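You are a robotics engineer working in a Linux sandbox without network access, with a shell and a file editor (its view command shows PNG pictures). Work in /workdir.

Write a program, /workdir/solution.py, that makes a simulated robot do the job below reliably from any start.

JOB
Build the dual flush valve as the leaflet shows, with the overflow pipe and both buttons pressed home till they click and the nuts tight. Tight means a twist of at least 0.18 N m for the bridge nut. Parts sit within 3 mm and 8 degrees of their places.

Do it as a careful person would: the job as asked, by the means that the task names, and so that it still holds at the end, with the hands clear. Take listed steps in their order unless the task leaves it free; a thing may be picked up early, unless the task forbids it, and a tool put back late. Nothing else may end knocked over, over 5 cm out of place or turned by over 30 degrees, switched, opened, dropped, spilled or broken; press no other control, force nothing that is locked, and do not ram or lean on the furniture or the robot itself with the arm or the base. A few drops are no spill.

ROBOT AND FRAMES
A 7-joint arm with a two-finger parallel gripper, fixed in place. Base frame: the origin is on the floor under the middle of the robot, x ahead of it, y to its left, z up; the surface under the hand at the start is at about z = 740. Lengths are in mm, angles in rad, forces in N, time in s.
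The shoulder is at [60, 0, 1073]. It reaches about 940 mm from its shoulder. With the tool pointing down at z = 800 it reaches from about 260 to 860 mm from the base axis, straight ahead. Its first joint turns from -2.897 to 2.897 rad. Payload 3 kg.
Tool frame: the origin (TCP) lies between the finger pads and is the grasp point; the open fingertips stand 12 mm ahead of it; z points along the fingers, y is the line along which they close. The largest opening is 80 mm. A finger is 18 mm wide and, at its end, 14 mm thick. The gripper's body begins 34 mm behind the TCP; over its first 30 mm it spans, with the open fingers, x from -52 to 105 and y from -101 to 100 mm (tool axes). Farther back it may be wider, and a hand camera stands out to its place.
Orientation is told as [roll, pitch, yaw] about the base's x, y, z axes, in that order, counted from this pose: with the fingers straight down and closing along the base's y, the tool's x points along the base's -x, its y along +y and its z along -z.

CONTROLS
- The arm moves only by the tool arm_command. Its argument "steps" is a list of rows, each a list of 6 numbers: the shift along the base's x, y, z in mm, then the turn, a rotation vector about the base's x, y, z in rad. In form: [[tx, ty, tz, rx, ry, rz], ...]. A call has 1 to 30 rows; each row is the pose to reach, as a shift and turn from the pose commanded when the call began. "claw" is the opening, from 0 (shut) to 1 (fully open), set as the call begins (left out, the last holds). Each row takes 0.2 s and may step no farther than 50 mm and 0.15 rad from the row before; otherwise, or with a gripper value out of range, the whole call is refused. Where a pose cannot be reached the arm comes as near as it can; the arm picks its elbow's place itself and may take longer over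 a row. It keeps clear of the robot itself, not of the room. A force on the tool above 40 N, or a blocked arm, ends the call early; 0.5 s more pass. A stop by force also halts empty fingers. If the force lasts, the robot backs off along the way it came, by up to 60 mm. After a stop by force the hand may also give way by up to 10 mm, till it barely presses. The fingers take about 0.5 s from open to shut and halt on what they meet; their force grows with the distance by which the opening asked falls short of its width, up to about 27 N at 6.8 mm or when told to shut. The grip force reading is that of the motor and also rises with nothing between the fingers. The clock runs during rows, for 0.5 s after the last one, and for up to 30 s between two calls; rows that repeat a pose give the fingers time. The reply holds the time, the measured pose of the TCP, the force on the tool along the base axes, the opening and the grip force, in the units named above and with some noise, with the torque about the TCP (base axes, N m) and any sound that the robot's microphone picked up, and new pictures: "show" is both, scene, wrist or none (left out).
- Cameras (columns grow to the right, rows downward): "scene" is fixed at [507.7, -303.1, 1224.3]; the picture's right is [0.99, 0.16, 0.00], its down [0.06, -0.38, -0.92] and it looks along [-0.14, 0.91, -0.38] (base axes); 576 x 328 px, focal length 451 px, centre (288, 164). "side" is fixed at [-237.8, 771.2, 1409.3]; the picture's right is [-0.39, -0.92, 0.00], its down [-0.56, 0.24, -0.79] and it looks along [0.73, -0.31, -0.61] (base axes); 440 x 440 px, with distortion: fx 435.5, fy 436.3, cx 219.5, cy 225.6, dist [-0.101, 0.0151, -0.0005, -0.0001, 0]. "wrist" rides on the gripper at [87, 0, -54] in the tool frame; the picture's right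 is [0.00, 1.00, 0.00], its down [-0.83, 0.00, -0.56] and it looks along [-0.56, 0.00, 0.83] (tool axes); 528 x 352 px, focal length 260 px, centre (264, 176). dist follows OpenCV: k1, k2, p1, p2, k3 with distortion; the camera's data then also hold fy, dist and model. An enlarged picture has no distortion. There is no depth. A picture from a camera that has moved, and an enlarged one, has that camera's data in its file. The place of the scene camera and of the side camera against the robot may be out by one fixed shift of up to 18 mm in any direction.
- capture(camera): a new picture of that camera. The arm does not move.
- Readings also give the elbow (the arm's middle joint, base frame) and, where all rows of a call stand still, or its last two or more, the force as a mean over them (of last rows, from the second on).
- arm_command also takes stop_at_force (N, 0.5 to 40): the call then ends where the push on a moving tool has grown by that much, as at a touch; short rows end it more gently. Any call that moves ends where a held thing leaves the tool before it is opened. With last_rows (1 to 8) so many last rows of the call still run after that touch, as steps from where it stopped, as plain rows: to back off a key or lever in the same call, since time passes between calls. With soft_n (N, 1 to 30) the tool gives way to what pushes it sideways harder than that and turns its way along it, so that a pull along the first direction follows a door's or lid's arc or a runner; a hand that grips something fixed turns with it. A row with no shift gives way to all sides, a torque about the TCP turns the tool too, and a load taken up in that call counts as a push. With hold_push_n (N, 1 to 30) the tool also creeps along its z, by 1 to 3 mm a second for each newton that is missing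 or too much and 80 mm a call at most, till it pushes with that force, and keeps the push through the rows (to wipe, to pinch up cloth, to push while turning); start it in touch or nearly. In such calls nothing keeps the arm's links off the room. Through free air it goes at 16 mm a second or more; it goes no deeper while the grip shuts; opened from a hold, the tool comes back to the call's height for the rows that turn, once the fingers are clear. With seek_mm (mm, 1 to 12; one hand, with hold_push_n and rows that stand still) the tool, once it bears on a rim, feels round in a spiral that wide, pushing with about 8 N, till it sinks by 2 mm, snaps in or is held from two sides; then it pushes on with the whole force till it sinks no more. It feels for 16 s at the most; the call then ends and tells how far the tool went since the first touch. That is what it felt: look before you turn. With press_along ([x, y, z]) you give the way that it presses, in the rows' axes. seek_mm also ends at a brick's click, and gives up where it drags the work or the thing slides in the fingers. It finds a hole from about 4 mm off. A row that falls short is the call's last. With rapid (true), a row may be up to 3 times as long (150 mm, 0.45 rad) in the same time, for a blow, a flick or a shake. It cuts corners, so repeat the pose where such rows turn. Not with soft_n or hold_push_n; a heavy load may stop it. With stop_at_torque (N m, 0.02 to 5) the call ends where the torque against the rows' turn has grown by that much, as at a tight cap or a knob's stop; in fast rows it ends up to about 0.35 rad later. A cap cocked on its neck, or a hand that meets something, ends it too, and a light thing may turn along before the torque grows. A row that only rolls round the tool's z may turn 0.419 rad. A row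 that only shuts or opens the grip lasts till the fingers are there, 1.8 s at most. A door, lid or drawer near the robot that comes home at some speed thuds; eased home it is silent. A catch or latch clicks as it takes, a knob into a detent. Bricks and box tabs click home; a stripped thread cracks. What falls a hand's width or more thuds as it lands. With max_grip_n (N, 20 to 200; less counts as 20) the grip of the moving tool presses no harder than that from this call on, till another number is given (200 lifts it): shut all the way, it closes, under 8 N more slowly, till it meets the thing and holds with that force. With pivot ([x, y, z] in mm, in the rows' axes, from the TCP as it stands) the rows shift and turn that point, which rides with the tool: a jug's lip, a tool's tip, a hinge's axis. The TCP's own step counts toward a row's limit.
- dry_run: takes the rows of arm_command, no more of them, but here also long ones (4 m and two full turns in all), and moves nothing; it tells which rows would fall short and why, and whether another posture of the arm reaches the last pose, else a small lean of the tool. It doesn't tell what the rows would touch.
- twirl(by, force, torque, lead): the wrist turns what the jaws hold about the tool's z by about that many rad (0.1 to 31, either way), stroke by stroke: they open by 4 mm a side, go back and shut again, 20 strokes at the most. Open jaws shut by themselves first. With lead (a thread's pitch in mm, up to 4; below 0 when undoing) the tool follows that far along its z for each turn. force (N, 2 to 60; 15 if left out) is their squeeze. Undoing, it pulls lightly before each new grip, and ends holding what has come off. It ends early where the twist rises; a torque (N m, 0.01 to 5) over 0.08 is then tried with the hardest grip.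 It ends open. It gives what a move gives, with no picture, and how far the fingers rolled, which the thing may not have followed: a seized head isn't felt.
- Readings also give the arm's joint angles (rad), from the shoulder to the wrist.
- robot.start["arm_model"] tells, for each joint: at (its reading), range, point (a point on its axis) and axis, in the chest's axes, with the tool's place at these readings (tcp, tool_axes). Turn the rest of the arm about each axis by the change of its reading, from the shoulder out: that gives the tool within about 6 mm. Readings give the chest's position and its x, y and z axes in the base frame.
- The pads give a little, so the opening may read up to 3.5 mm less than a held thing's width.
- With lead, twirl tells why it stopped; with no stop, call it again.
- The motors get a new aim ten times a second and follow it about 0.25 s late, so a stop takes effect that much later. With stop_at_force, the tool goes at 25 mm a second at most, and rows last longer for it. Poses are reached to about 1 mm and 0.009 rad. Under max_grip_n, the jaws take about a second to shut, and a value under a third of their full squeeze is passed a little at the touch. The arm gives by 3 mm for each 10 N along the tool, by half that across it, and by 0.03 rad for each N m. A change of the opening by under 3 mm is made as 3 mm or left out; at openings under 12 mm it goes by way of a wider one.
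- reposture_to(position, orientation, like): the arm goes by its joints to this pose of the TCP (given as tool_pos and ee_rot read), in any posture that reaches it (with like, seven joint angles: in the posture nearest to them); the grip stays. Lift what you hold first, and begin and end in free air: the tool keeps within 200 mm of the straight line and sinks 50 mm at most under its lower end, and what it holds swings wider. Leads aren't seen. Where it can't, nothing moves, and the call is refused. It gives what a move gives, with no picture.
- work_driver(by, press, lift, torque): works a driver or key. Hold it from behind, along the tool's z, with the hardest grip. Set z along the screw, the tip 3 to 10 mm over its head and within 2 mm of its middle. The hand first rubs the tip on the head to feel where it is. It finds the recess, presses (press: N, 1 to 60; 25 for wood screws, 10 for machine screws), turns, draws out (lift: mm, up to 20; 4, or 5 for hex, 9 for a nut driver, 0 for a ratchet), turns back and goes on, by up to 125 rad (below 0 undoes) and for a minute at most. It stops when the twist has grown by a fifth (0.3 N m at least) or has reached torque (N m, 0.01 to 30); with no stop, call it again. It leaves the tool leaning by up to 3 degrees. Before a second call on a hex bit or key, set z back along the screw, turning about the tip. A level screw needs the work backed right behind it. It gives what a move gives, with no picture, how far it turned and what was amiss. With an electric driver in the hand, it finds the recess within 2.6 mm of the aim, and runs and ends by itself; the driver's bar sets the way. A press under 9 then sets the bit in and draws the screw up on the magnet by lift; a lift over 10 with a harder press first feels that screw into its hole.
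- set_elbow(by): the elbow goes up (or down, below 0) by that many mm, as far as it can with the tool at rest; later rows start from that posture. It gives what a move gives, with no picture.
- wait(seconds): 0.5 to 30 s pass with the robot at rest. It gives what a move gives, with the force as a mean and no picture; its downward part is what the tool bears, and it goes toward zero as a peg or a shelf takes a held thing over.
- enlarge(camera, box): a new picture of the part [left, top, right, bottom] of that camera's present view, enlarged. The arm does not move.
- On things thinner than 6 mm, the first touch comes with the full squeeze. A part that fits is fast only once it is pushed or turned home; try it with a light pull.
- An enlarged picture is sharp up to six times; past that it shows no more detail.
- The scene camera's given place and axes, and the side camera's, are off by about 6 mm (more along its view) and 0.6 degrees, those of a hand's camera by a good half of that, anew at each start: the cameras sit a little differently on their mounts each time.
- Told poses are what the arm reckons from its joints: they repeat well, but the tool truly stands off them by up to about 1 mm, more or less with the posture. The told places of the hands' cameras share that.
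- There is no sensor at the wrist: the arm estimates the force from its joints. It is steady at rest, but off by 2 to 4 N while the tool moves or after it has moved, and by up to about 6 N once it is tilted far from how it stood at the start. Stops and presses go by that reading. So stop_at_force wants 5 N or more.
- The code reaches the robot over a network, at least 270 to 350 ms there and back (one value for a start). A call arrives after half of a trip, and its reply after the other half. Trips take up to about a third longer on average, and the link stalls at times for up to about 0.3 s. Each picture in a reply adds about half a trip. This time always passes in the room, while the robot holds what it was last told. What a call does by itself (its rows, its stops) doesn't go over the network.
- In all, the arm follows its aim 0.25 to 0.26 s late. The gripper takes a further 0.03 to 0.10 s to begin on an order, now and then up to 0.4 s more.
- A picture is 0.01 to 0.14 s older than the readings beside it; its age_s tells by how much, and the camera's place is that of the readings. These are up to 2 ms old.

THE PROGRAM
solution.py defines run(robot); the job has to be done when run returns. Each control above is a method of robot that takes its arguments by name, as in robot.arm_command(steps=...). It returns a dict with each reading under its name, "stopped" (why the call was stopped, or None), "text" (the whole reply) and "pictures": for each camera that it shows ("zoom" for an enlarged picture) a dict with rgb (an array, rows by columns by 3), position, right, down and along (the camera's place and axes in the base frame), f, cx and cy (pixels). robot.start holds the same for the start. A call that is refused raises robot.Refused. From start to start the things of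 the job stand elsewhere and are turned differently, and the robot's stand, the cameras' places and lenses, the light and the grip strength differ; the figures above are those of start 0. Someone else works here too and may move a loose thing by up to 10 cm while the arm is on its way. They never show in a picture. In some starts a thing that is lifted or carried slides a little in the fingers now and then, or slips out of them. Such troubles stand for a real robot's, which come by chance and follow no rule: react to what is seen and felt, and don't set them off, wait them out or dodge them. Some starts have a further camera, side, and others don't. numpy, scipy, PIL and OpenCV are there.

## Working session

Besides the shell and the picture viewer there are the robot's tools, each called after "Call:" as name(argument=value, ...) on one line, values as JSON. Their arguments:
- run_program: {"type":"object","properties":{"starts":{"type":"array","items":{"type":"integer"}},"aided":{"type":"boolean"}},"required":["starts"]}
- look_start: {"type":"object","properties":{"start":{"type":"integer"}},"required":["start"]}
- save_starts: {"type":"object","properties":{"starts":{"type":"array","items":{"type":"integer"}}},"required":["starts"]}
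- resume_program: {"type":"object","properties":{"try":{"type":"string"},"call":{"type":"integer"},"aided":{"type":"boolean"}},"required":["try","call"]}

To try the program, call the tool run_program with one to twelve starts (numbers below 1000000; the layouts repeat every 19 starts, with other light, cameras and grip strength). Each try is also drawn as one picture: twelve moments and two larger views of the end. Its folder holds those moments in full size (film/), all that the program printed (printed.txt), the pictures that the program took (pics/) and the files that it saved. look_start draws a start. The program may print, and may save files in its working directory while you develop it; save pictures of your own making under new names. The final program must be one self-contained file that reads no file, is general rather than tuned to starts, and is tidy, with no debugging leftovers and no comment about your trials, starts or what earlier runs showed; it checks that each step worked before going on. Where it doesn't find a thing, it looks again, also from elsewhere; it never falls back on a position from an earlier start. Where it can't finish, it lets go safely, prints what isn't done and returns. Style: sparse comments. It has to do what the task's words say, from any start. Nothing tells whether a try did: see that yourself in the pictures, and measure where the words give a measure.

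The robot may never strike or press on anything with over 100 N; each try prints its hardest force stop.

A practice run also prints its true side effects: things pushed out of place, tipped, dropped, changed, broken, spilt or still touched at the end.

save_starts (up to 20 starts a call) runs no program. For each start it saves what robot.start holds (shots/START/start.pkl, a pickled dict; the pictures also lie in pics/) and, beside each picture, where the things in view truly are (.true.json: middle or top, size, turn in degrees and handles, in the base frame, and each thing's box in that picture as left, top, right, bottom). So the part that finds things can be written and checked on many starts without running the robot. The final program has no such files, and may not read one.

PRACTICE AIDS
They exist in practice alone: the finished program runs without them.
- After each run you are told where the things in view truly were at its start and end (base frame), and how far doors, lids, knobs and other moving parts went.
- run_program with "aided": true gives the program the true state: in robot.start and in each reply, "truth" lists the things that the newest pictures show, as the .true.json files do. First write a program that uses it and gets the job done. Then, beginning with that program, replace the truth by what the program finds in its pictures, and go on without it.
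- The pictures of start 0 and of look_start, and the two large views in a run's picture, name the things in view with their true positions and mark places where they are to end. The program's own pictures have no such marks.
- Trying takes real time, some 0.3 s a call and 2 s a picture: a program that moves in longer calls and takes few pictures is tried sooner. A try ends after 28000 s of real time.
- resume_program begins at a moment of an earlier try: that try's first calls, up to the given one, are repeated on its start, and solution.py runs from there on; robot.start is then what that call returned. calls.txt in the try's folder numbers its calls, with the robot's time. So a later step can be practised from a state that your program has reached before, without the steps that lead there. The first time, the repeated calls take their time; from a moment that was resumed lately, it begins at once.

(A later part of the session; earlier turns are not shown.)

```bash
cd /workdir/dev; wc -l p*.py; cat build.sh; cat p0_head.py p1_shapes.py
```

```text
   92 p0_head.py
  286 p1_shapes.py
  250 p2_vision.py
  184 p3_find.py
  157 p4_arm.py
  250 p5_plan.py
 1219 total
cd /workdir/dev; cat p[0-9]_*.py > lib.py
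"""Builds the dual flush valve. Lengths are in mm, angles in rad, forces in N."""
from contextlib import suppress
from dataclasses import dataclass
from functools import cache
from itertools import product

import cv2
import numpy as np
from scipy.spatial.transform import Rotation

X, Y, Z = np.eye(3)
DEG = np.pi / 180


def vec(*v):
    return np.array(v, float)


def norm(v):
    return float(np.linalg.norm(v))


def unit(v):
    return v / max(norm(v), 1e-9)


def turn(w):
    return cv2.Rodrigues(np.asarray(w, float))[0]


def turn_of(R):
    return Rotation.from_matrix(R).as_rotvec()


def angle(a, b):
    return float(np.arctan2(norm(np.cross(a, b)), a @ b))


def swing(a, b):
    """The shortest turn that takes direction a to direction b."""
    n = np.cross(a, b)
    if norm(n) < 1e-8:
        n = np.cross(a, X if abs(a[0]) < 0.9 else Y)
    return unit(n) * angle(a, b)


def level(v):
    return v * vec(1, 1, 0)


def heading(a):
    return vec(np.cos(a), np.sin(a), 0)


def grid(half, step, e1=X, e2=Y):
    t = np.arange(-int(half / step), int(half / step) + 1) * step
    return (t[:, None, None] * e1 + t[None, :, None] * e2).reshape(-1, 3)


@dataclass
class Pose:
    p: np.ndarray
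    R: np.ndarray

    def out(self, P):
        return np.asarray(P, float) @ self.R.T + self.p

    def into(self, P):
        return (np.asarray(P, float) - self.p) @ self.R

    def __mul__(self, other):
        return Pose(self.out(other.p), self.R @ other.R)

    def inverse(self):
        return Pose(-self.p @ self.R, self.R.T)

    def moved(self, d):
        return Pose(self.p + d, self.R)

    def turned(self, w, about):
        T = turn(w)
        return Pose(about + T @ (self.p - about), T @ self.R)

    @property
    def axis(self):
        return self.R[:, 2]


def at(x, y, z, yaw=0.0):
    return Pose(vec(x, y, z), turn(Z * yaw))


# ---------------------------------------------------------------- shapes

class Lathe:
    """A solid of revolution; a third number in a profile point weighs its rim as an edge."""

    CELL = 0.2

    def __init__(self, profile, x=0.0, y=0.0):
        self.origin = vec(x, y, 0)
        self.rz = np.array([p[:2] for p in profile], float)
        self.radius = self.rz[:, 0].max()
        self.lo = self.origin + vec(-self.radius, -self.radius, self.rz[:, 1].min())
        self.hi = self.origin + vec(self.radius, self.radius, self.rz[:, 1].max())
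        cells = np.round((self.rz - [0, self.lo[2] - 1]) / self.CELL).astype(np.int32)
        solid = np.zeros(cells.max(0)[::-1] + 6, np.uint8)
        self.solid = cv2.erode(cv2.fillPoly(solid, [cells], 1), np.ones((3, 3))) > 0
        self.rims = [(p[0], p[1], p[2] if len(p) > 2 else 1) for p in profile if p[0] > 0]
        walls = [(a, b) for a, b in zip(self.rz, self.rz[1:]) if b[1] > a[1]]
        self.walls = walls
        self.drums = np.array([(max(a[0], b[0]), a[1], b[1]) for a, b in walls])

    def inside(self, P):
        P = P - self.origin
        i = np.clip((P[..., 2] - self.lo[2] + 1) / self.CELL + 0.5, 0, self.solid.shape[0] - 1)
        j = np.minimum(np.hypot(P[..., 0], P[..., 1]) / self.CELL + 0.5, self.solid.shape[1] - 1)
        return self.solid[i.astype(int), j.astype(int)]

    def distance(self, P):
        P = P - self.origin
        r, z0, z1 = self.drums.T
        dr = np.hypot(P[:, 0], P[:, 1])[:, None] - r
        dz = np.maximum(z0 - P[:, 2:], P[:, 2:] - z1)
        return (np.hypot(dr.clip(0), dz.clip(0)) + np.maximum(dr, dz).clip(None, 0)).min(1)

    def ring(self, r, z, gap):
        n = max(12, int(2 * np.pi * r / gap))
        a = np.arange(n) * 2 * np.pi / n
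        return np.c_[r * np.cos(a), r * np.sin(a), np.full(n, z)] + self.origin

    def skin(self, gap):
        rings = [self.ring(*(a + t * (b - a)), gap) for a, b in self.walls
                 for t in np.linspace(0, 1, 2 + int((b[1] - a[1]) / gap))]
        return np.vstack(rings)

    def hulls(self):
        return [np.vstack([self.ring(r + 1.5, z, 6) for z in (z0 - 1.5, z1 + 1.5)]) for r, z0, z1 in self.drums]

    def edges(self, eye, gap):
        rows = []
        for r, z, weight in self.rims:
            if weight:
                P = self.ring(r, z, gap)
                rows.append(np.c_[P, np.cross(Z, P - self.origin) / r, np.full(len(P), weight)])
        e = eye - self.origin
        for (r0, z0), (r1, z1) in self.walls:
            k = (r0 + (r1 - r0) / (z1 - z0) * (e[2] - z0)) / max(np.hypot(e[0], e[1]), 1e-6)
            if abs(k) < 1 and z1 - z0 > 2.5:
                for side in (1, -1):
                    out = heading(np.arctan2(e[1], e[0]) + side * np.arccos(k))
                    ends = self.origin + r0 * out + z0 * Z, self.origin + r1 * out + z1 * Z
                    rows.append(line_samples(*ends, gap))
        return np.vstack(rows)


class Box:
    def __init__(self, xs, ys, zs):
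        self.lo, self.hi = np.sort(np.array([xs, ys, zs], float), 1).T
        self.corners = np.array(list(product(*zip(self.lo, self.hi))))

    def inside(self, P):
        return ((P > self.lo + 0.2) & (P < self.hi - 0.2)).all(-1)

    def distance(self, P):
        d = np.maximum(self.lo - P, P - self.hi)
        return np.linalg.norm(d.clip(0), axis=1) + d.max(1).clip(None, 0)

    def skin(self, gap):
        axes = [np.linspace(a, b, 2 + int((b - a) / gap)) for a, b in zip(self.lo, self.hi)]
        P = np.stack(np.meshgrid(*axes), -1).reshape(-1, 3)
        return P[~self.inside(P)]

    def hulls(self):
        return [self.corners + 2 * np.sign(self.corners - self.corners.mean(0))]

    def edges(self, eye, gap):
        c = self.corners
        return np.vstack([line_samples(c[i], c[i | k], gap)
                          for i in range(8) for k in (1, 2, 4) if not i & k])


class Hole(Lathe):
    """The rim of a hole in a level face."""

    def __init__(self, r, x, y, z):
        super().__init__([(r, z, 2)], x, y)

    def distance(self, P):
        return np.full(len(P), np.inf)

    def skin(self, gap):
        return np.zeros((0, 3))


def line_samples(a, b, gap):
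    n = max(1, round(norm(b - a) / gap))
    t = (np.arange(n)[:, None] + 0.5) / n
    return np.c_[a + t * (b - a), np.tile(unit(b - a), (n, 1)), np.ones(n)]


RAY_STEPS = np.r_[np.arange(0.5, 6, 0.5), np.arange(6, 30, 1.5), np.arange(30, 200, 4)]


class Shape:
    def __init__(self, *pieces, gap=2.5):
        self.pieces, self.gap = pieces, gap
        self.lo = np.min([p.lo for p in pieces], 0)
        self.hi = np.max([p.hi for p in pieces], 0)
        self.middle = (self.lo + self.hi) / 2
        self.reach = norm(self.hi - self.lo) / 2
        self.round = len(pieces) == 1 and isinstance(pieces[0], Lathe)
        self.points = np.vstack([p.skin(max(gap, self.reach / 12)) for p in pieces])
        self.known_edges = {}

    def distance(self, P):
        return np.min([p.distance(P) for p in self.pieces], 0)

    def hides(self, P, eye):
        """Which of the points this shape hides from the eye, all in its own frame."""
        d = eye - P
        d /= np.linalg.norm(d, axis=1)[:, None]
        start = (((self.middle - P) * d).sum(1) - self.reach).clip(0)
        steps = RAY_STEPS[RAY_STEPS < 2 * self.reach]
        Q = P[:, None] + (start[:, None] + steps)[..., None] * d[:, None]
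        return np.any([p.inside(Q).any(1) for p in self.pieces], 0)

    def seen_edges(self, eye):
        E = np.vstack([p.edges(eye, self.gap) for p in self.pieces])
        return E[~self.hides(E[:, :3], eye)]

    def edges(self, eye):
        """Points, tangents and weights of the edges that show from the eye."""
        d = eye - self.middle
        rise, spin = np.arctan2(d[2], np.hypot(d[0], d[1])), np.arctan2(d[1], d[0])
        step = 0.04 if self.round else 0.2 if isinstance(self.pieces[0], Box) else 0.06
        key = round(rise / step), 0 if self.round else round(spin / step), round(np.log(norm(d)) / 0.2)
        if key not in self.known_edges:
            way = np.cos(key[0] * step) * heading(key[1] * step) + np.sin(key[0] * step) * Z
            self.known_edges[key] = self.seen_edges(self.middle + np.exp(key[2] * 0.2) * way)
        E, T = self.known_edges[key], turn(-Z * spin * self.round)
        return E[:, :3] @ T, E[:, 3:6] @ T, E[:, 6]


@dataclass
class Body:
    shape: Shape
    pose: Pose

    @property
    def centre(self):
        return self.pose.out(self.shape.middle)

    @property
    def points(self):
        return self.pose.out(self.shape.points)

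    def distance(self, P):
        return self.shape.distance(self.pose.into(P))

    def hides(self, P, eye):
        return self.shape.hides(self.pose.into(P), self.pose.into(eye))

    def edges(self, eye):
        P, T, weight = self.shape.edges(self.pose.into(eye))
        return self.pose.out(P), T @ self.pose.R.T, weight


def centred(shape, centre, R):
    return Body(shape, Pose(centre - R @ shape.middle, R))


# The jig's frame: origin on the board under the stem, x along the bridge, y to the pipe's socket.
POST_X, POST_SHOULDER, POST_TOP = 56.0, 134.3, 165.0
STEM_TOP, SEAT_TOP, BASE_TOP = 100.0, 29.5, 14.6
SOCKET_Y, SOCKET_TOP = 52.0, 33.6
TABLE_TOP = -9.0
POST = [(0, BASE_TOP), (11, BASE_TOP), (11, 21.5), (7, 21.5, 0.5), (7, POST_SHOULDER),
        (3.9, POST_SHOULDER, 0.3), (3.9, 164, 0), (3, POST_TOP), (0, POST_TOP)]
STAND = Shape(
    Lathe([(0, BASE_TOP), (33.9, BASE_TOP), (33.9, 19.5), (22.65, 19.5, 0.3), (22.65, SEAT_TOP),
           (4.95, SEAT_TOP, 0.5), (4.95, 97, 0), (3.1, STEM_TOP), (0, STEM_TOP)]),
    Lathe(POST, POST_X), Lathe(POST, -POST_X),
    Lathe([(12.3, BASE_TOP, 0), (16.5, BASE_TOP), (16.5, SOCKET_TOP), (12.3, SOCKET_TOP)], 0, SOCKET_Y))
BASE = Box((-80, 80), (-53, 77), (0, BASE_TOP))
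WHOLE_STAND = Shape(*STAND.pieces, BASE, gap=5)
BOARD = Box((-320, 320), (-194.5, 85.5), (TABLE_TOP, 0))
BLOCK = Box((135, 215), (26, 54), (0, 28))
PEG = Lathe([(0, 0), (9, 0), (9, 10), (4.5, 10), (4.5, 18), (0, 18)], -140, 30.4)
LEAFLET = Shape(Box((-210, 210), (0, 297), (-6, 0)), gap=6)
LEAFLET_LEAN = 60 * DEG
ROD_X, BRIDGE_TOP = 17.0, POST_SHOULDER + 12


def turned_part(*profile, gap=2.0):
    return Shape(Lathe(profile), gap=gap)


def collar(r, h):
    return turned_part((11.5, 0), (r, 0), (r, h - 1.7, 0.5), (r - 1.45, h, 0.5), (11.5, h))


def button(r):
    return turned_part((4.3, 0), (r, 0), (r, 8.3, 0.7), (r - 1.5, 9.5, 0), (r - 1.5, 10.5, 0), (r, 11.8, 0.7),
                       (r - 2, 14), (0, 14), (0, 8), (4.3, 8, 0), gap=1.5)


SEAL = turned_part((5.25, 0, 0.3), (25.9, 0), (25.9, 5, 0.5), (5.25, 5))
TUBE = turned_part((5.45, 0), (21, 0), (21, 4.6), (11, 4.6, 0.3), (11, 77, 0.5), (9.5, 80, 0.5), (5.45, 80, 2))
PIPE = turned_part((8.7, 0), (11.8, 0), (11.8, 102.5, 0.5), (11, 105), (8.7, 105))
NUT = turned_part((4.4, 0), (7.5, 0), (7.5, 4.2, 0.2), (13.5, 4.2), (13.5, 15), (4.4, 15), gap=1.5)
ROD = turned_part((0, 0), (2.5, 0), (3.95, 2.3, 0.2), (3.95, 26, 0.2), (7.9, 26), (7.9, 47.7), (3.9, 47.7, 0.2),
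                  (3.9, 54.5, 0.3), (2.7, 56, 0.5), (0, 56), gap=1.5)
BRIDGE = Shape(Box((-72, 72), (-16, 16), (0, 12)), *[Hole(4.45, x, 0, z) for z in (0, 12)
                                                      for x in (-POST_X, -ROD_X, ROD_X, POST_X)])


@dataclass(eq=False)
class Part:
    """The pads bear on the band, girth apart, with the TCP at grip; tip is the top of what guides it home."""

    name: str
    shape: Shape
    colour: str
    girth: float
    band: tuple
    grip: float
    place: Pose
    tip: float
    pose: Pose = None
    fitted: bool = False

    @property
    def body(self):
        return Body(self.shape, self.pose)


def kit():
    """The parts in the leaflet's order."""
    flange, tube_top = SEAT_TOP + 9.6, SEAT_TOP + 85
    rod_foot, rod_top = BRIDGE_TOP - 26, BRIDGE_TOP + 30
    return [
        Part("flush seal", SEAL, "black", 52, (0, 5), 8, at(0, 0, SEAT_TOP), STEM_TOP),
        Part("lift tube", TUBE, "white", 22, (20, 77), 68, at(0, 0, SEAT_TOP + 5), STEM_TOP),
        Part("ballast ring", collar(19, 11), "gold", 38, (0, 9), 13, at(0, 0, flange), tube_top),
        Part("large float", collar(25, 26), "blue", 50, (0, 24), 25, at(0, 0, flange + 11), tube_top),
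        Part("small float", collar(21, 20), "green", 42, (0, 18), 18, at(0, 0, flange + 37), tube_top),
        Part("overflow pipe", PIPE, "grey", 24, (35, 102), 88, at(0, SOCKET_Y, BASE_TOP), SOCKET_TOP),
        Part("valve bridge", BRIDGE, "grey", 32, (0, 12), 13, at(0, 0, POST_SHOULDER), POST_TOP),
        Part("left bridge nut", NUT, "black", 27, (4, 15), 15, at(-POST_X, 0, BRIDGE_TOP), POST_TOP),
        Part("right bridge nut", NUT, "black", 27, (4, 15), 15, at(POST_X, 0, BRIDGE_TOP), POST_TOP),
        Part("green push rod", ROD, "green", 16, (26, 48), 43, at(-ROD_X, 0, rod_foot), BRIDGE_TOP),
        Part("blue push rod", ROD, "blue", 16, (26, 48), 43, at(ROD_X, 0, rod_foot), BRIDGE_TOP),
        Part("small flush button", button(11), "chrome", 22, (0, 12), 14, at(-ROD_X, 0, rod_top - 8), rod_top),
        Part("large flush button", button(15), "chrome", 30, (0, 12), 14, at(ROD_X, 0, rod_top - 8), rod_top)]


def fingers(width):
    steps = (9, 14, -7, 12), (10.5, 20, -15, -7), (10.5, 26, -34, -15)
    return [Box((-x, x), (side * width / 2, side * (width / 2 + y)), z) for side in (1, -1) for x, y, *z in steps]


def floor(P):
    """The height of what lies under each point."""
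    x, y = P[..., 0], P[..., 1]
    z = np.where(np.hypot(x - PEG.origin[0], y - PEG.origin[1]) < PEG.radius, 10.0, TABLE_TOP)
    for box in BOARD, BASE, BLOCK:
        over = (x > box.lo[0]) & (x < box.hi[0]) & (y > box.lo[1]) & (y < box.hi[1])
        z = np.maximum(z, np.where(over, box.hi[2], TABLE_TOP))
    return z


def resting(shape, R, spots):
    """Where the middle of the shape, turned by R, comes to rest over each spot."""
    P = (shape.points - shape.middle) @ R.T
    P = P[P[:, 2] < P[:, 2].min() + 12]
    P = P[np.argsort(P[:, 2])][::1 + len(P) // 40]
    return np.c_[spots[:, :2], (floor(P + spots[:, None]) - P[:, 2]).max(1)]
```

```bash
cd /workdir/dev; cat p2_vision.py
```

```text
# ---------------------------------------------------------------- vision

BINS = 8
CAMERA_PLAY = vec(4, 4, 4, 0.006, 0.006, 0.006)


class View:
    """A picture of the hand camera in a frame; mount is the estimated error of the camera's told place."""

    def __init__(self, picture, frame, mount, blind=()):
        self.rgb = picture["rgb"]
        self.size = np.array(self.rgb.shape[1::-1])
        self.f = picture["f"]
        self.c = vec(picture["cx"], picture["cy"]) - 0.5
        u, _, vt = np.linalg.svd(np.array([picture[k] for k in ("right", "down", "along")]))
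        self.told = frame.into(picture["position"]), u @ vt @ frame.R
        self.set_mount(mount)
        self.free = np.ones(self.rgb.shape[:2], np.uint8)
        for corners in blind:
            cv2.fillConvexPoly(self.free, cv2.convexHull(self.pixel(corners).astype(np.int32)), 0)
        self.cache = {}

    def set_mount(self, mount):
        self.eye = self.told[0] + mount[:3] @ self.told[1]
        self.axes = turn(mount[3:]).T @ self.told[1]

    def pixel(self, P):
        q = (P - self.eye) @ self.axes.T
        return self.f * q[..., :2] / np.maximum(q[..., 2:], 1) + self.c

    def on_plane(self, uv, z):
        ray = np.append((uv - self.c) / self.f, 1) @ self.axes
        return self.eye + ray * (z - self.eye[2]) / min(ray[2], -1e-3)

    def scale(self, P):
        return self.f / max((P - self.eye) @ self.axes[2], 1)

    def shows(self, P, margin=2):
        uv = self.pixel(P)
        ok = ((uv > margin) & (uv < self.size - 1 - margin)).all(-1)
        j, i = np.clip(uv, 0, self.size - 1).astype(int).T
        return ok & (self.free[i, j] > 0)

    def outline(self, body):
        P, T, weight = body.edges(self.eye)
        uv = self.pixel(P)
        t = self.pixel(P + 0.1 * T) - uv
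        t /= np.linalg.norm(t, axis=1)[:, None] + 1e-9
        return P, uv, np.c_[-t[:, 1], t[:, 0]], weight

    def slopes(self, shrink=1.0):
        if ("slopes", shrink) not in self.cache:
            image = self.rgb.astype(np.float32)
            if shrink > 1:
                image = cv2.resize(image, None, fx=1 / shrink, fy=1 / shrink, interpolation=cv2.INTER_AREA)
            image = cv2.GaussianBlur(image, (0, 0), 0.9 if shrink < 1.5 else 0.7)
            self.cache["slopes", shrink] = cv2.Sobel(image, -1, 1, 0) / 8, cv2.Sobel(image, -1, 0, 1) / 8
        return self.cache["slopes", shrink]

    def responses(self, shrink):
        """For each direction, how near each pixel is to an edge that faces that way."""
        if ("responses", shrink) not in self.cache:
            gx, gy = self.slopes(shrink)
            xx, yy, xy = (gx * gx).sum(2), (gy * gy).sum(2), (gx * gy).sum(2)
            way = 0.5 * np.arctan2(2 * xy, xx - yy)
            size = np.sqrt(np.hypot(xx - yy, 2 * xy))
            v, u = np.indices(size.shape, np.float32)
            du, dv = np.cos(way), np.sin(way)
            sides = [cv2.remap(size, u + k * du, v + k * dv, cv2.INTER_LINEAR,
                               borderMode=cv2.BORDER_REPLICATE) for k in (-1, 1, -3, 3)]
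            crest = (size >= sides[0]) & (size >= sides[1])
            sharp = (size - 0.8 * np.minimum(sides[2], sides[3]) - 2 * np.median(size)).clip(0)
            strength = crest * sharp / (sharp + 3)
            maps = []
            for k in range(BINS):
                m = (strength * np.cos(way - k * np.pi / BINS) ** 8).astype(np.float32)
                near = cv2.dilate(m, np.ones((3, 3)))
                maps.append(np.maximum.reduce([m, 0.8 * near, 0.35 * cv2.dilate(near, np.ones((3, 3)))]))
            self.cache["responses", shrink] = np.array(maps)
        return self.cache["responses", shrink]

    def match(self, uv, normals, span):
        """Offsets along the normals to the likeliest edges, and their strengths."""
        s = np.arange(-span - 1, span + 2)
        xy = (uv[:, None] + s[:, None] * normals[:, None]).astype(np.float32)
        gx, gy = (cv2.remap(g, xy[..., 0], xy[..., 1], cv2.INTER_LINEAR) for g in self.slopes())
        nx, ny = normals[:, None, :1], normals[:, None, 1:]
        across = np.linalg.norm(gx * nx + gy * ny, axis=2)
        along = np.linalg.norm(gy * nx - gx * ny, axis=2)
        m = across[:, 1:-1]
        peak = (m >= across[:, :-2]) & (m >= across[:, 2:]) & (m > 2.5 * along[:, 1:-1]) & (m > 2.5)
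        merit = peak * m / (m + 10) * np.exp(-0.5 * (s[1:-1] / (0.6 * span)) ** 2)
        i, k = np.arange(len(uv)), merit.argmax(1)
        a, b, c = across[i, k], across[i, k + 1], across[i, k + 2]
        offset = s[k + 1] + np.clip(0.5 * (a - c) / np.minimum(a - 2 * b + c, -1e-3), -0.5, 0.5)
        return offset, (merit[i, k] > 0) * b / (b + 8)


def gather(maps, layer, uv, shifts):
    """The maps' values at each point under each shift; 0 outside."""
    h, w = maps.shape[1:]
    uv, shifts = np.rint(uv).astype(np.int32), np.rint(shifts).astype(np.int32)
    u, v = uv[:, 0] + shifts[:, :1], uv[:, 1] + shifts[:, 1:]
    inside = (u >= 0) & (u < w) & (v >= 0) & (v < h)
    return maps.take(layer * (h * w) + v * w + u, mode="clip") * inside


def unhidden(view, P, screens):
    ok = view.shows(P)
    for screen in screens:
        if ok.any():
            ok[ok] = ~screen.hides(P[ok], view.eye)
    return ok


def edge_scores(view, body, shifts, tolerance, screens=None):
    """How well the body's edges lie on the picture's, for each shift of the body."""
    centre = body.centre
    shrink = 2 ** max(0.0, round(2 * np.log2(tolerance * view.scale(centre))) / 2)
    P, uv, normals, weight = view.outline(body)
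    if screens is not None:
        weight = weight * unhidden(view, P, screens)
    layer = np.rint(np.arctan2(normals[:, 1], normals[:, 0]) * BINS / np.pi).astype(np.int32) % BINS
    moves = view.pixel(centre + shifts) - view.pixel(centre)
    values = gather(view.responses(shrink), layer, (uv + 0.5) / shrink - 0.5, moves / shrink)
    return values @ (weight / (weight.sum() + 2)).astype(np.float32)


def refine(views, body, play, spans=(1.5, 1.0, 0.7, 0.5), screens=(), mount=None, guesses=None):
    """Draws the body onto the pictures' edges. play: rows of the shifts and turns that it may make
    (one sigma each). With mount, that is fitted too. guesses: where each view shows the body."""
    n = len(play)
    sigma = np.r_[np.ones(n), CAMERA_PLAY if mount is not None else []]
    x = np.r_[np.zeros(n), mount if mount is not None else []]
    start = body

    def apply():
        move = x[:n] @ play
        if mount is not None:
            for view in views:
                view.set_mount(x[n:])
        return Body(start.shape, start.pose.turned(move[3:], start.centre).moved(move[:3]))

    for span in spans:
        terms = []
        for k, view in enumerate(views):
            P, uv, normals, weight = view.outline(body)
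            ok = unhidden(view, P, screens)
            if ok.sum() < 5:
                continue
            P, uv, normals, weight = P[ok], uv[ok], normals[ok], weight[ok]
            pixels = max(2, round(span * view.scale(body.centre)))
            if guesses is not None:
                offset = normals @ (guesses[k] - view.pixel(body.centre))
            else:
                offset, strength = view.match(uv, normals, pixels)
                weight = weight * strength
            terms.append((view, body.pose.into(P), uv + offset[:, None] * normals, normals, weight, pixels / 4))
        for _ in range(4):
            H, g = np.diag(sigma ** -2), -x / sigma ** 2
            for view, local, target, normals, weight, soft in terms:
                P = body.pose.out(local)
                q = (P - view.eye) @ view.axes.T
                error = ((target - view.pixel(P)) * normals).sum(1)
                a = np.c_[normals, -(normals * q[:, :2]).sum(1) / q[:, 2]] * view.f / q[:, 2:]
                pull = a @ view.axes
                J = np.c_[pull, np.cross(P - body.centre, pull)] @ play.T
                if mount is not None:
                    J = np.c_[J, -a, -np.cross(q, a)]
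                w = weight / (1 + (error / soft) ** 2) / (4 * soft ** 2)
                H, g = H + J.T @ (J * w[:, None]), g + J.T @ (w * error)
            x = x + np.linalg.solve(H, g)
            body = apply()
    if mount is not None:
        mount[:] = x[n:]
    return body


def play(shift=(0, 0, 0), tilt=0.0, yaw=0.0):
    rows = np.diag(np.r_[shift, tilt, tilt, yaw])
    return rows[rows.any(1)]


def agreement(view, body, screens=(), within=0.4):
    """The share of the body's shown edges that the picture bears out, and the share that it shows."""
    P, uv, normals, weight = view.outline(body)
    ok = unhidden(view, P, screens)
    if ok.sum() < 5:
        return 0.0, 0.0
    limit = max(1.0, within * view.scale(body.centre))
    offset, strength = view.match(uv[ok], normals[ok], int(limit + 1.5))
    good = np.minimum(2.5 * strength, 1) * (abs(offset) < limit)
    return float(good @ weight[ok] / weight[ok].sum()), float(weight[ok].sum() / weight.sum())


def find_stand(view, height):
    """The stand's rough pose: its dark base and white seat propose places, its edges decide."""
    cell, half = 2.5, 36
    t = np.arange(-240, 240) * cell
    P = view.on_plane(view.size * vec(0.5, 0.35), height + BASE_TOP) + t[None, :, None] * X + t[:, None, None] * Y
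    uv = view.pixel(P).astype(np.float32)
    grey = cv2.remap(cv2.cvtColor(view.rgb, cv2.COLOR_RGB2GRAY), uv[..., 0], uv[..., 1], cv2.INTER_LINEAR)
    Q = grid(half * cell, cell, Y, X).reshape(2 * half + 1, 2 * half + 1, 3)
    proposals = []
    for yaw in np.arange(0, 180, 5) * DEG:
        x, y, _ = np.moveaxis(Q @ turn(Z * yaw), -1, 0)
        pattern = np.where((abs(x) < 80) & (abs(y) < 60), 60, 150)
        pattern[(np.hypot(x, y) < 34) | (np.hypot(abs(x) - POST_X, y) < 11)] = 210
        likeness = cv2.matchTemplate(grey, pattern.astype(np.uint8), cv2.TM_CCOEFF_NORMED)
        for _ in range(2):
            _, score, _, (j, i) = cv2.minMaxLoc(likeness)
            proposals.append((score, P[i + half, j + half] - Z * BASE_TOP, yaw))
            cv2.circle(likeness, (j, i), half, 0, -1)
    best = 0.0, None
    shifts = grid(14, 2)
    for _, p, yaw in sorted(proposals, key=lambda c: -c[0])[:12]:
        for flip in (0, np.pi):
            stand = Body(WHOLE_STAND, Pose(p, turn(Z * (yaw + flip))))
            scores = edge_scores(view, stand, shifts, 2.5)
            if scores.max() > best[0]:
                best = scores.max(), stand.pose.moved(shifts[scores.argmax()])
    return best


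def calibrate(views, jig, mount):
    """Fits the stand and the camera's mount together; returns the stand's pose and the agreement."""
    stand = Body(STAND, jig)
    free = play((10, 10, 6), yaw=0.1)
    for half, step in ((20, 2.0), (6, 1.0)):
        guesses = []
        for view in views:
            shifts = grid(half, step, *view.axes[:2])
            best = shifts[edge_scores(view, stand, shifts, step).argmax()]
            guesses.append(view.pixel(stand.centre + best))
        stand = refine(views, stand, free, (8,), mount=mount, guesses=guesses)
        stand = refine(views, stand, free, (3, 2, 1.2), mount=mount)
    stand = refine(views, stand, free, (1, 0.7, 0.7), mount=mount)
    return stand.pose, min(agreement(view, stand)[0] for view in views)


TILES = (0, 0, 264, 176), (264, 0, 528, 176), (0, 110, 264, 286), (264, 110, 528, 286)


def stitched(whole, tiles):
    """One picture from the doubled tiles, each brought to the exposure of the whole."""
    rgb = np.zeros((2 * TILES[-1][3], 2 * TILES[-1][2], 3), np.uint8)
    for (left, top, right, bottom), tile in zip(TILES, tiles):
        gain = whole["rgb"][top:bottom, left:right].mean((0, 1)) / tile["rgb"].mean((0, 1))
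        rgb[2 * top:2 * bottom, 2 * left:2 * right] = (tile["rgb"] * gain).clip(0, 255)
    return dict(tiles[0], rgb=rgb)
```

```bash
cd /workdir/dev; cat p3_find.py
```

```text
# ---------------------------------------------------------------- finding the parts

# Log red/green, blue/green and brightness against the board's: the middle and the spread.
COLOURS = {"black": ((-0.03, 0.07, -1.0), (0.12, 0.14, 0.5)), "grey": ((-0.04, 0.07, -0.4), (0.12, 0.12, 0.6)),
           "white": ((-0.02, 0.03, 0.1), (0.12, 0.12, 0.6)), "chrome": ((-0.03, 0.06, 0.0), (0.2, 0.2, 0.7)),
           "gold": ((0.18, -0.78, 0.0), (0.2, 0.4, 0.9)), "blue": ((-0.42, 0.55, -0.65), (0.25, 0.25, 0.7)),
           "green": ((-0.65, -0.42, -0.2), (0.32, 0.25, 0.8))}
CELL = 40
CELLS = [vec(x, y, 0) for x in np.arange(-340, 341, CELL) for y in np.arange(-215, 186, CELL)]
SURE, LIKELY = 0.55, 0.4


def tones(view):
    if "tones" not in view.cache:
        r, g, b = np.moveaxis(np.log(cv2.blur(view.rgb, (3, 3)).astype(np.float32) + 8), -1, 0)
        view.cache["tones"] = np.dstack([r - g, b - g, g])
    return view.cache["tones"]


def board_tone(view):
    P = grid(320, 10)
    P = P[(floor(P) == 0) & view.shows(P)]
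    j, i = view.pixel(P).astype(int).T
    return np.median(tones(view)[i, j], 0)


def likeness(view, colour):
    if colour not in view.cache:
        middle, spread = np.array(COLOURS[colour], np.float32)
        off = np.nansum(((tones(view) - view.white - middle) / spread) ** 2, 2)
        view.cache[colour] = (np.exp(-0.5 * off ** 2) * view.free).astype(np.float32)
    return view.cache[colour]


def colour_scores(view, body, colour, shifts, screens=()):
    """Whether the body's picture has its colour, from 0.1 to 1, for each shift of the body."""
    centre = body.centre
    P = body.pose.out(body.shape.points[::1 + len(body.shape.points) // 29])
    P = P + 0.2 * (centre - P)
    P = P[unhidden(view, P, screens)]
    moves = view.pixel(centre + shifts) - view.pixel(centre)
    share = gather(likeness(view, colour)[None], 0, view.pixel(P), moves).sum(1) / (len(P) + 1)
    return np.minimum(1, 0.1 + 1.8 * share)


def attitudes(shape, tilts):
    if not shape.round:
        return [turn(Z * a) for a in np.arange(0, 180, 4) * DEG] if 0 in tilts else []
    turns = []
    for tilt in np.array(tilts) * DEG:
        n = 1 + int(np.sin(tilt) * max(14, 0.8 * shape.reach))
        turns += [turn(tilt * heading(2 * np.pi * k / n)) for k in range(n)]
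    return turns


def best_match(views, part, R, spots, tolerance):
    """The best of the spots for the part resting in this attitude, by the two views that suit it best."""
    centres = resting(part.shape, R, spots)
    body = centred(part.shape, centres.mean(0), R)
    shifts = centres - body.centre
    scores = [edge_scores(view, body, shifts, tolerance) * colour_scores(view, body, part.colour, shifts)
              for view in views]
    scores = np.sort(scores, 0)[-2:].mean(0)
    return float(scores.max()), centred(part.shape, centres[scores.argmax()], R)


def belief(views, part, body, screens):
    """How well the views that show it bear this body out, from 0 to 1."""
    total, seen = 0.0, 0.1
    for view in views:
        share, shown = agreement(view, body, screens)
        total += shown * share * colour_scores(view, body, part.colour, np.zeros((1, 3)), screens)[0]
        seen += shown
    return total / seen


def settle(views, part, body, screens, spans=(2.5, 1.5, 1.0, 0.6)):
    """Refines a guess; one that stands upright stays so."""
    if body.pose.axis[2] > 0.9999:
        free = play((3, 3, 0.2), yaw=0 if part.shape.round else 0.05)
    else:
        free = play((3, 3, 1.5), 0.15, 0.15)
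    body = refine(views, body, free, spans, screens)
    return belief(views, part, body, screens), body


def near(bodies, point, views, within):
    """The bodies that may stand between the views and the point."""
    rays = np.vstack([point + unit(v.eye - point) * np.arange(0, 300, 10)[:, None] for v in views])
    return [b for b in bodies if b.distance(rays).min() < within]


def on_level(body):
    return np.ptp(floor(body.centre + 1.2 * (body.points - body.centre))) == 0


def identify(views, part, seed, screens, half=12):
    """The part's likeliest pose near the seed, in any attitude, with the belief in it."""
    screens = near(screens, seed.centre, views, seed.shape.reach)
    spots = seed.centre + grid(half, 2)
    flat = turn(swing(seed.pose.axis, Z * np.sign(seed.pose.axis[2] + 0.5))) @ seed.pose.R
    flat = flat if flat[2, 2] > 0 else flat @ turn(np.pi * X)
    best = settle(views, part, best_match(views, part, flat, spots, 1.5)[1], screens)
    if best[0] > SURE and on_level(best[1]):
        return best
    if part.shape.round:
        turns = attitudes(part.shape, (18, 33, 48, 65, 80, 90, 100, 180))
    else:
        turns = [flat @ turn(w) for w in (0.2 * X, -0.2 * X, 0.07 * Y, -0.07 * Y)]
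    guesses = sorted((best_match(views, part, R, spots, 2) for R in turns), key=lambda g: -g[0])
    for _, body in guesses[:6]:
        score, body = settle(views, part, body, screens)
        score *= 0.95 if body.pose.axis[2] > -0.9 else 0.88
        if score > best[0] and body.pose.axis[2] < np.cos(3 * DEG):
            best = score, body
    return best


def overlaps(body, others):
    P = body.points
    return any(norm(other.centre - body.centre) < other.shape.reach + body.shape.reach
               and np.mean(other.distance(P) < -1.5) > 0.05 for other in others)


def unexplained(view, known):
    """The picture's edges, less those of the board and of the known bodies."""
    edgy = cv2.resize((view.responses(2.0).max(0) > 0.3).astype(np.uint8), view.size) * view.free
    for body in known:
        for piece in body.shape.pieces:
            for P in piece.hulls():
                cv2.fillConvexPoly(edgy, cv2.convexHull(view.pixel(body.pose.out(P)).astype(np.int32)), 0)
    rim = view.pixel(BOARD.edges(view.eye, 2)[:, :3]).astype(np.int32)
    cv2.polylines(edgy, rim[:, None].repeat(2, 1), False, 0, 7)
    return cv2.morphologyEx(edgy, cv2.MORPH_OPEN, np.ones((4, 4)))


def candidates(views, part, tilts, known):
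    """Rough poses of the part anywhere in the work area, the likeliest first."""
    marks = [(unexplained(view, known) * (likeness(view, part.colour) > 0.5))[None] for view in views]
    turns = attitudes(part.shape, tilts)
    seeds = []
    for cell in CELLS:
        spots = cell + grid(CELL / 2, 3.3)
        P = spots + Z * (floor(cell) + min(part.shape.middle[2], 12))
        shown = [view for view, mark in zip(views, marks)
                 if gather(mark, 0, view.pixel(P), np.zeros((1, 2))).mean() > 0.02]
        if len(shown) > 1:
            seeds += [best_match(shown, part, R, spots, 3) for R in turns]
    found = []
    for score, seed in sorted(seeds, key=lambda s: -s[0])[:200]:
        if score > 0.12 and all(norm(seed.centre - b.centre) > 15 for _, b in found) and not overlaps(seed, known):
            found.append((score, seed))
    return found[:4]


def find_leaflet(views):
    """The leaflet's pose: white inside its outline, the blue table outside."""
    t = np.linspace(-1, 1, 30)[:, None]
    rim = np.vstack([vec(210, 0, 0) * t, vec(210, 75, 0) + 70 * Y * t, vec(-210, 75, 0) + 70 * Y * t])
    outward = np.repeat([-Y, X, -X], 30, 0)
    best = -1, None
    for half, step, fan in (150, 6, np.arange(-30, 31, 2)), (8, 1, np.arange(-2, 2.1, 0.4)):
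        start = best[1] or Pose(vec(0, 150, TABLE_TOP + 5), turn(X * LEAFLET_LEAN))
        shifts = grid(half, step)
        for yaw in fan * DEG:
            pose = start.turned(Z * yaw, start.p)
            score = np.zeros(len(shifts))
            for view in views:
                if "paper" not in view.cache:
                    tone = tones(view) - view.white
                    table = (abs(tone[..., 0] + 0.21) < 0.1) & (abs(tone[..., 1] - 0.19) < 0.11)
                    paper = (abs(tone[..., :2]) < 0.09).all(2) & (tone[..., 2] > -0.3)
                    view.cache["paper"] = np.array([paper, table]) * (view.free > 0)
                gap = outward * (1 + 0.7 * step)
                inner, outer = (view.pixel(pose.out(rim + k * gap) + shifts[:, None]) for k in (-1, 1))
                hits = [gather(view.cache["paper"], k, uv.reshape(-1, 2), np.zeros((1, 2)))
                        for k, uv in enumerate((inner, outer))]
                score += (hits[0] & hits[1]).reshape(len(shifts), -1).mean(1)
            if score.max() > best[0]:
                best = score.max(), pose.moved(shifts[score.argmax()])
        best = best if step == 1 else (-1, best[1])
    return best
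```

```bash
cd /workdir/dev; cat p4_arm.py
```

```text
# ---------------------------------------------------------------- the arm

DOWNWARD = np.diag([-1.0, 1, -1])
LENS = vec(87, 0, -54)
LENS_AXES = np.array([[0, 1, 0], [-0.8274, 0, -0.5617], [-0.5617, 0, 0.8274]])
UPPER_ARM, FOREARM, WRIST_OFFSET, HAND_LENGTH = 326.6, 392.8, 88.0, 207.0
SHOULDER_KINK, ELBOW_KINK = 0.2554, 0.2116
RULED_OUT = 1000.0


def bearing(v):
    return float(np.arctan2(v[1], v[0]))


def hand_attitude(yaw, lean=0.0, towards=0.0):
    """Fingers down and turned by yaw, then leant so that they point a little towards that bearing."""
    return turn(lean * heading(towards - np.pi / 2)) @ turn(Z * yaw) @ DOWNWARD


def posture(tool, shoulder):
    """The joint angles with the elbow straight up, the wrist's distance, the wrist and the elbow."""
    z = tool.axis
    d = tool.p - HAND_LENGTH * z - shoulder
    forearm = unit(unit(level(d)) - 0.6 * Z)
    for _ in range(8):
        across = unit(forearm - (forearm @ z) * z)
        wrist = d - WRIST_OFFSET * across
        out, stretch = unit(level(wrist)), norm(wrist)
        span, rise = min(max(stretch, 150), UPPER_ARM + FOREARM - 0.5), np.arcsin(wrist[2] / stretch)
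        slope = rise - np.arccos((FOREARM ** 2 + span ** 2 - UPPER_ARM ** 2) / (2 * FOREARM * span)) - ELBOW_KINK
        last, forearm = forearm, np.cos(slope) * out + np.sin(slope) * Z
        if last @ forearm > 0.99999:
            break
    upper = rise + np.arccos((UPPER_ARM ** 2 + span ** 2 - FOREARM ** 2) / (2 * UPPER_ARM * span))
    side, bend = np.cross(Z, out), np.cross(forearm, z)
    q2 = np.pi / 2 - upper - SHOULDER_KINK
    q7 = np.arctan2(across @ tool.R[:, 1], -across @ tool.R[:, 0])
    q = vec(bearing(out), q2, 0, np.pi / 2 - slope - q2, np.arctan2(np.cross(side, bend) @ forearm, side @ bend),
            angle(forearm, z), q7 - 2 * np.pi * (q7 > 2.36))
    elbow = UPPER_ARM * (np.cos(upper) * out + np.sin(upper) * Z)
    return q, stretch, shoulder + wrist, shoulder + elbow


def barrier(excess):
    """A cost that rules a thing out once the excess is above 0, yet shows the way back."""
    return RULED_OUT + 30 * excess if excess > 0 else 0.0


def strain(tool, shoulder):
    """How awkward the pose is for the arm."""
    q, stretch, _, _ = posture(tool, shoulder)
    nearest = norm(level(tool.out(LENS) - shoulder))
    wrist = min(max(0.15 - q[5], abs(q[4]) - 1.2), max(0.35 - q[5], abs(q[4]) - 1.9))
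    excess = max((stretch - 707) / 3, (310 - nearest) / 5, 20 * max(q[3] - 2.85, wrist, abs(q[6] + 0.8) - 2.7))
    return (2 * abs(q[6] + 0.5) + 5 * abs(q[4]) + 0.3 * max(0, stretch - 680) + 30 * max(0, 0.4 - q[5])
            + 0.1 * max(0, 380 - nearest) + barrier(excess))


def course(a, b, shoulder, stride=45.0, twist=0.13):
    """Poses from a to b, round the shoulder and within the range of the last joint."""
    def coordinates(pose):
        tilt, d = swing(-Z, pose.axis), pose.p - shoulder
        yaw = bearing((turn(-tilt) @ pose.R @ DOWNWARD)[:, 0])
        return np.r_[norm(level(d)), bearing(d), d[2], tilt, (yaw - bearing(d) + 2.36) % (2 * np.pi)]

    start, change = coordinates(a), coordinates(b) - coordinates(a)
    length = norm(change[:3] * [1, start[0] + max(0, change[0]), 1])
    n = int(np.ceil(max(length / stride, (norm(change[3:6]) + abs(change[6] + change[1])) / twist, 1)))
    poses = []
    for c in start + change * np.arange(1, n + 1)[:, None] / n:
        R = turn(c[3:6]) @ turn(Z * (c[6] + c[1] - 2.36)) @ DOWNWARD
        poses.append(Pose(shoulder + c[0] * heading(c[1]) + c[2] * Z, R))
    return poses


class Arm:
    """The robot in a frame of our choice. aim is the pose last commanded, tool the pose measured."""

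    def __init__(self, robot):
        self.robot, self.frame, self.mount = robot, at(0, 0, 0), np.zeros(6)
        self.shoulder = vec(*robot.start["chest position"]) + robot.start["arm_model"]["point"][0]
        self.white = np.full(3, np.nan)
        self.aim = None
        self.note(robot.start)

    def work_in(self, frame):
        back = frame.inverse()
        self.frame = self.frame * frame
        self.shoulder, self.aim, self.tool = back.out(self.shoulder), back * self.aim, back * self.tool

    def note(self, reply, aim=None):
        self.reply, self.width = reply, reply["width"]
        R = Rotation.from_euler("xyz", reply["ee_rot"]).as_matrix() @ DOWNWARD
        self.tool = self.frame.inverse() * Pose(vec(*reply["tool_pos"]), R)
        self.aim = self.tool
        if aim is not None and not reply.get("stopped"):
            shift, twist = self.tool.p - aim.p, turn_of(self.tool.R @ aim.R.T)
            if norm(shift) < 2 and norm(twist) < 0.02:
                self.aim = aim.turned(0.4 * twist, aim.p).moved(0.4 * shift)
        return reply

    def rows(self, poses):
        return [list(self.frame.R @ (pose.p - self.aim.p)) + list(self.frame.R @ turn_of(pose.R @ self.aim.R.T))
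                for pose in poses]

    def move(self, goal, stride=45.0, **options):
        """Returns why the move was stopped, or None."""
        poses = course(self.aim, goal, self.shoulder, stride)
        for k in range(0, len(poses), 20):
            leg = poses[k:k + 20]
            if self.note(self.robot.arm_command(steps=self.rows(leg), **options), leg[-1])["stopped"]:
                break
        return self.reply["stopped"]

    def grip(self, width, **options):
        self.note(self.robot.arm_command(steps=[[0] * 6] * 2, claw=min(width / 80, 1), **options), self.aim)

    def can_follow(self, poses):
        return not self.robot.dry_run(steps=self.rows(poses)).get("would fall short")

    def straighten(self):
        """Brings the elbow back on top if it has wandered; wants free air."""
        q = posture(self.tool, self.shoulder)[0]
        q[0] += bearing(self.frame.R[:, 0])
        if np.abs(q - self.reply["joint angles"]).max() > 0.5:
            with suppress(self.robot.Refused):
                self.note(self.robot.reposture_to(position=list(self.reply["tool_pos"]),
                                                  orientation=list(self.reply["ee_rot"]), like=list(q)))

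    def view(self, picture):
        view = View(picture, self.frame, self.mount, [self.tool.out(box.corners) for box in fingers(self.width)])
        view.white = self.white
        return view

    def enlarged(self, box):
        return self.robot.enlarge(camera="wrist", box=[int(edge) for edge in box])["pictures"]["zoom"]

    def look(self, point=None, radius=None):
        """The hand camera's whole view, or that of a ball round the point."""
        if point is None:
            return self.view(self.enlarged((0, 0, 528, 352)))
        q = turn(self.mount[3:]).T @ (LENS_AXES @ (self.tool.into(point) - LENS) - self.mount[:3])
        half = vec(3, 2) * np.clip(round(130 * radius / q[2]), 15, 88)
        middle = np.clip(np.round(260 * q[:2] / q[2]) + [264, 176], half, [528, 352] - half)
        view = self.view(self.enlarged(np.r_[middle - half, middle + half]))
        view.white = self.white * [1, 1, np.nan]
        return view

    def panorama(self):
        return self.view(stitched(self.enlarged((0, 0, 528, 352)), [self.enlarged(box) for box in TILES]))


def facing(point, R, distance):
    """The tool's pose with the point in the middle of the hand camera's view."""
    return Pose(point - R @ (LENS + distance * LENS_AXES[2]), R)
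```

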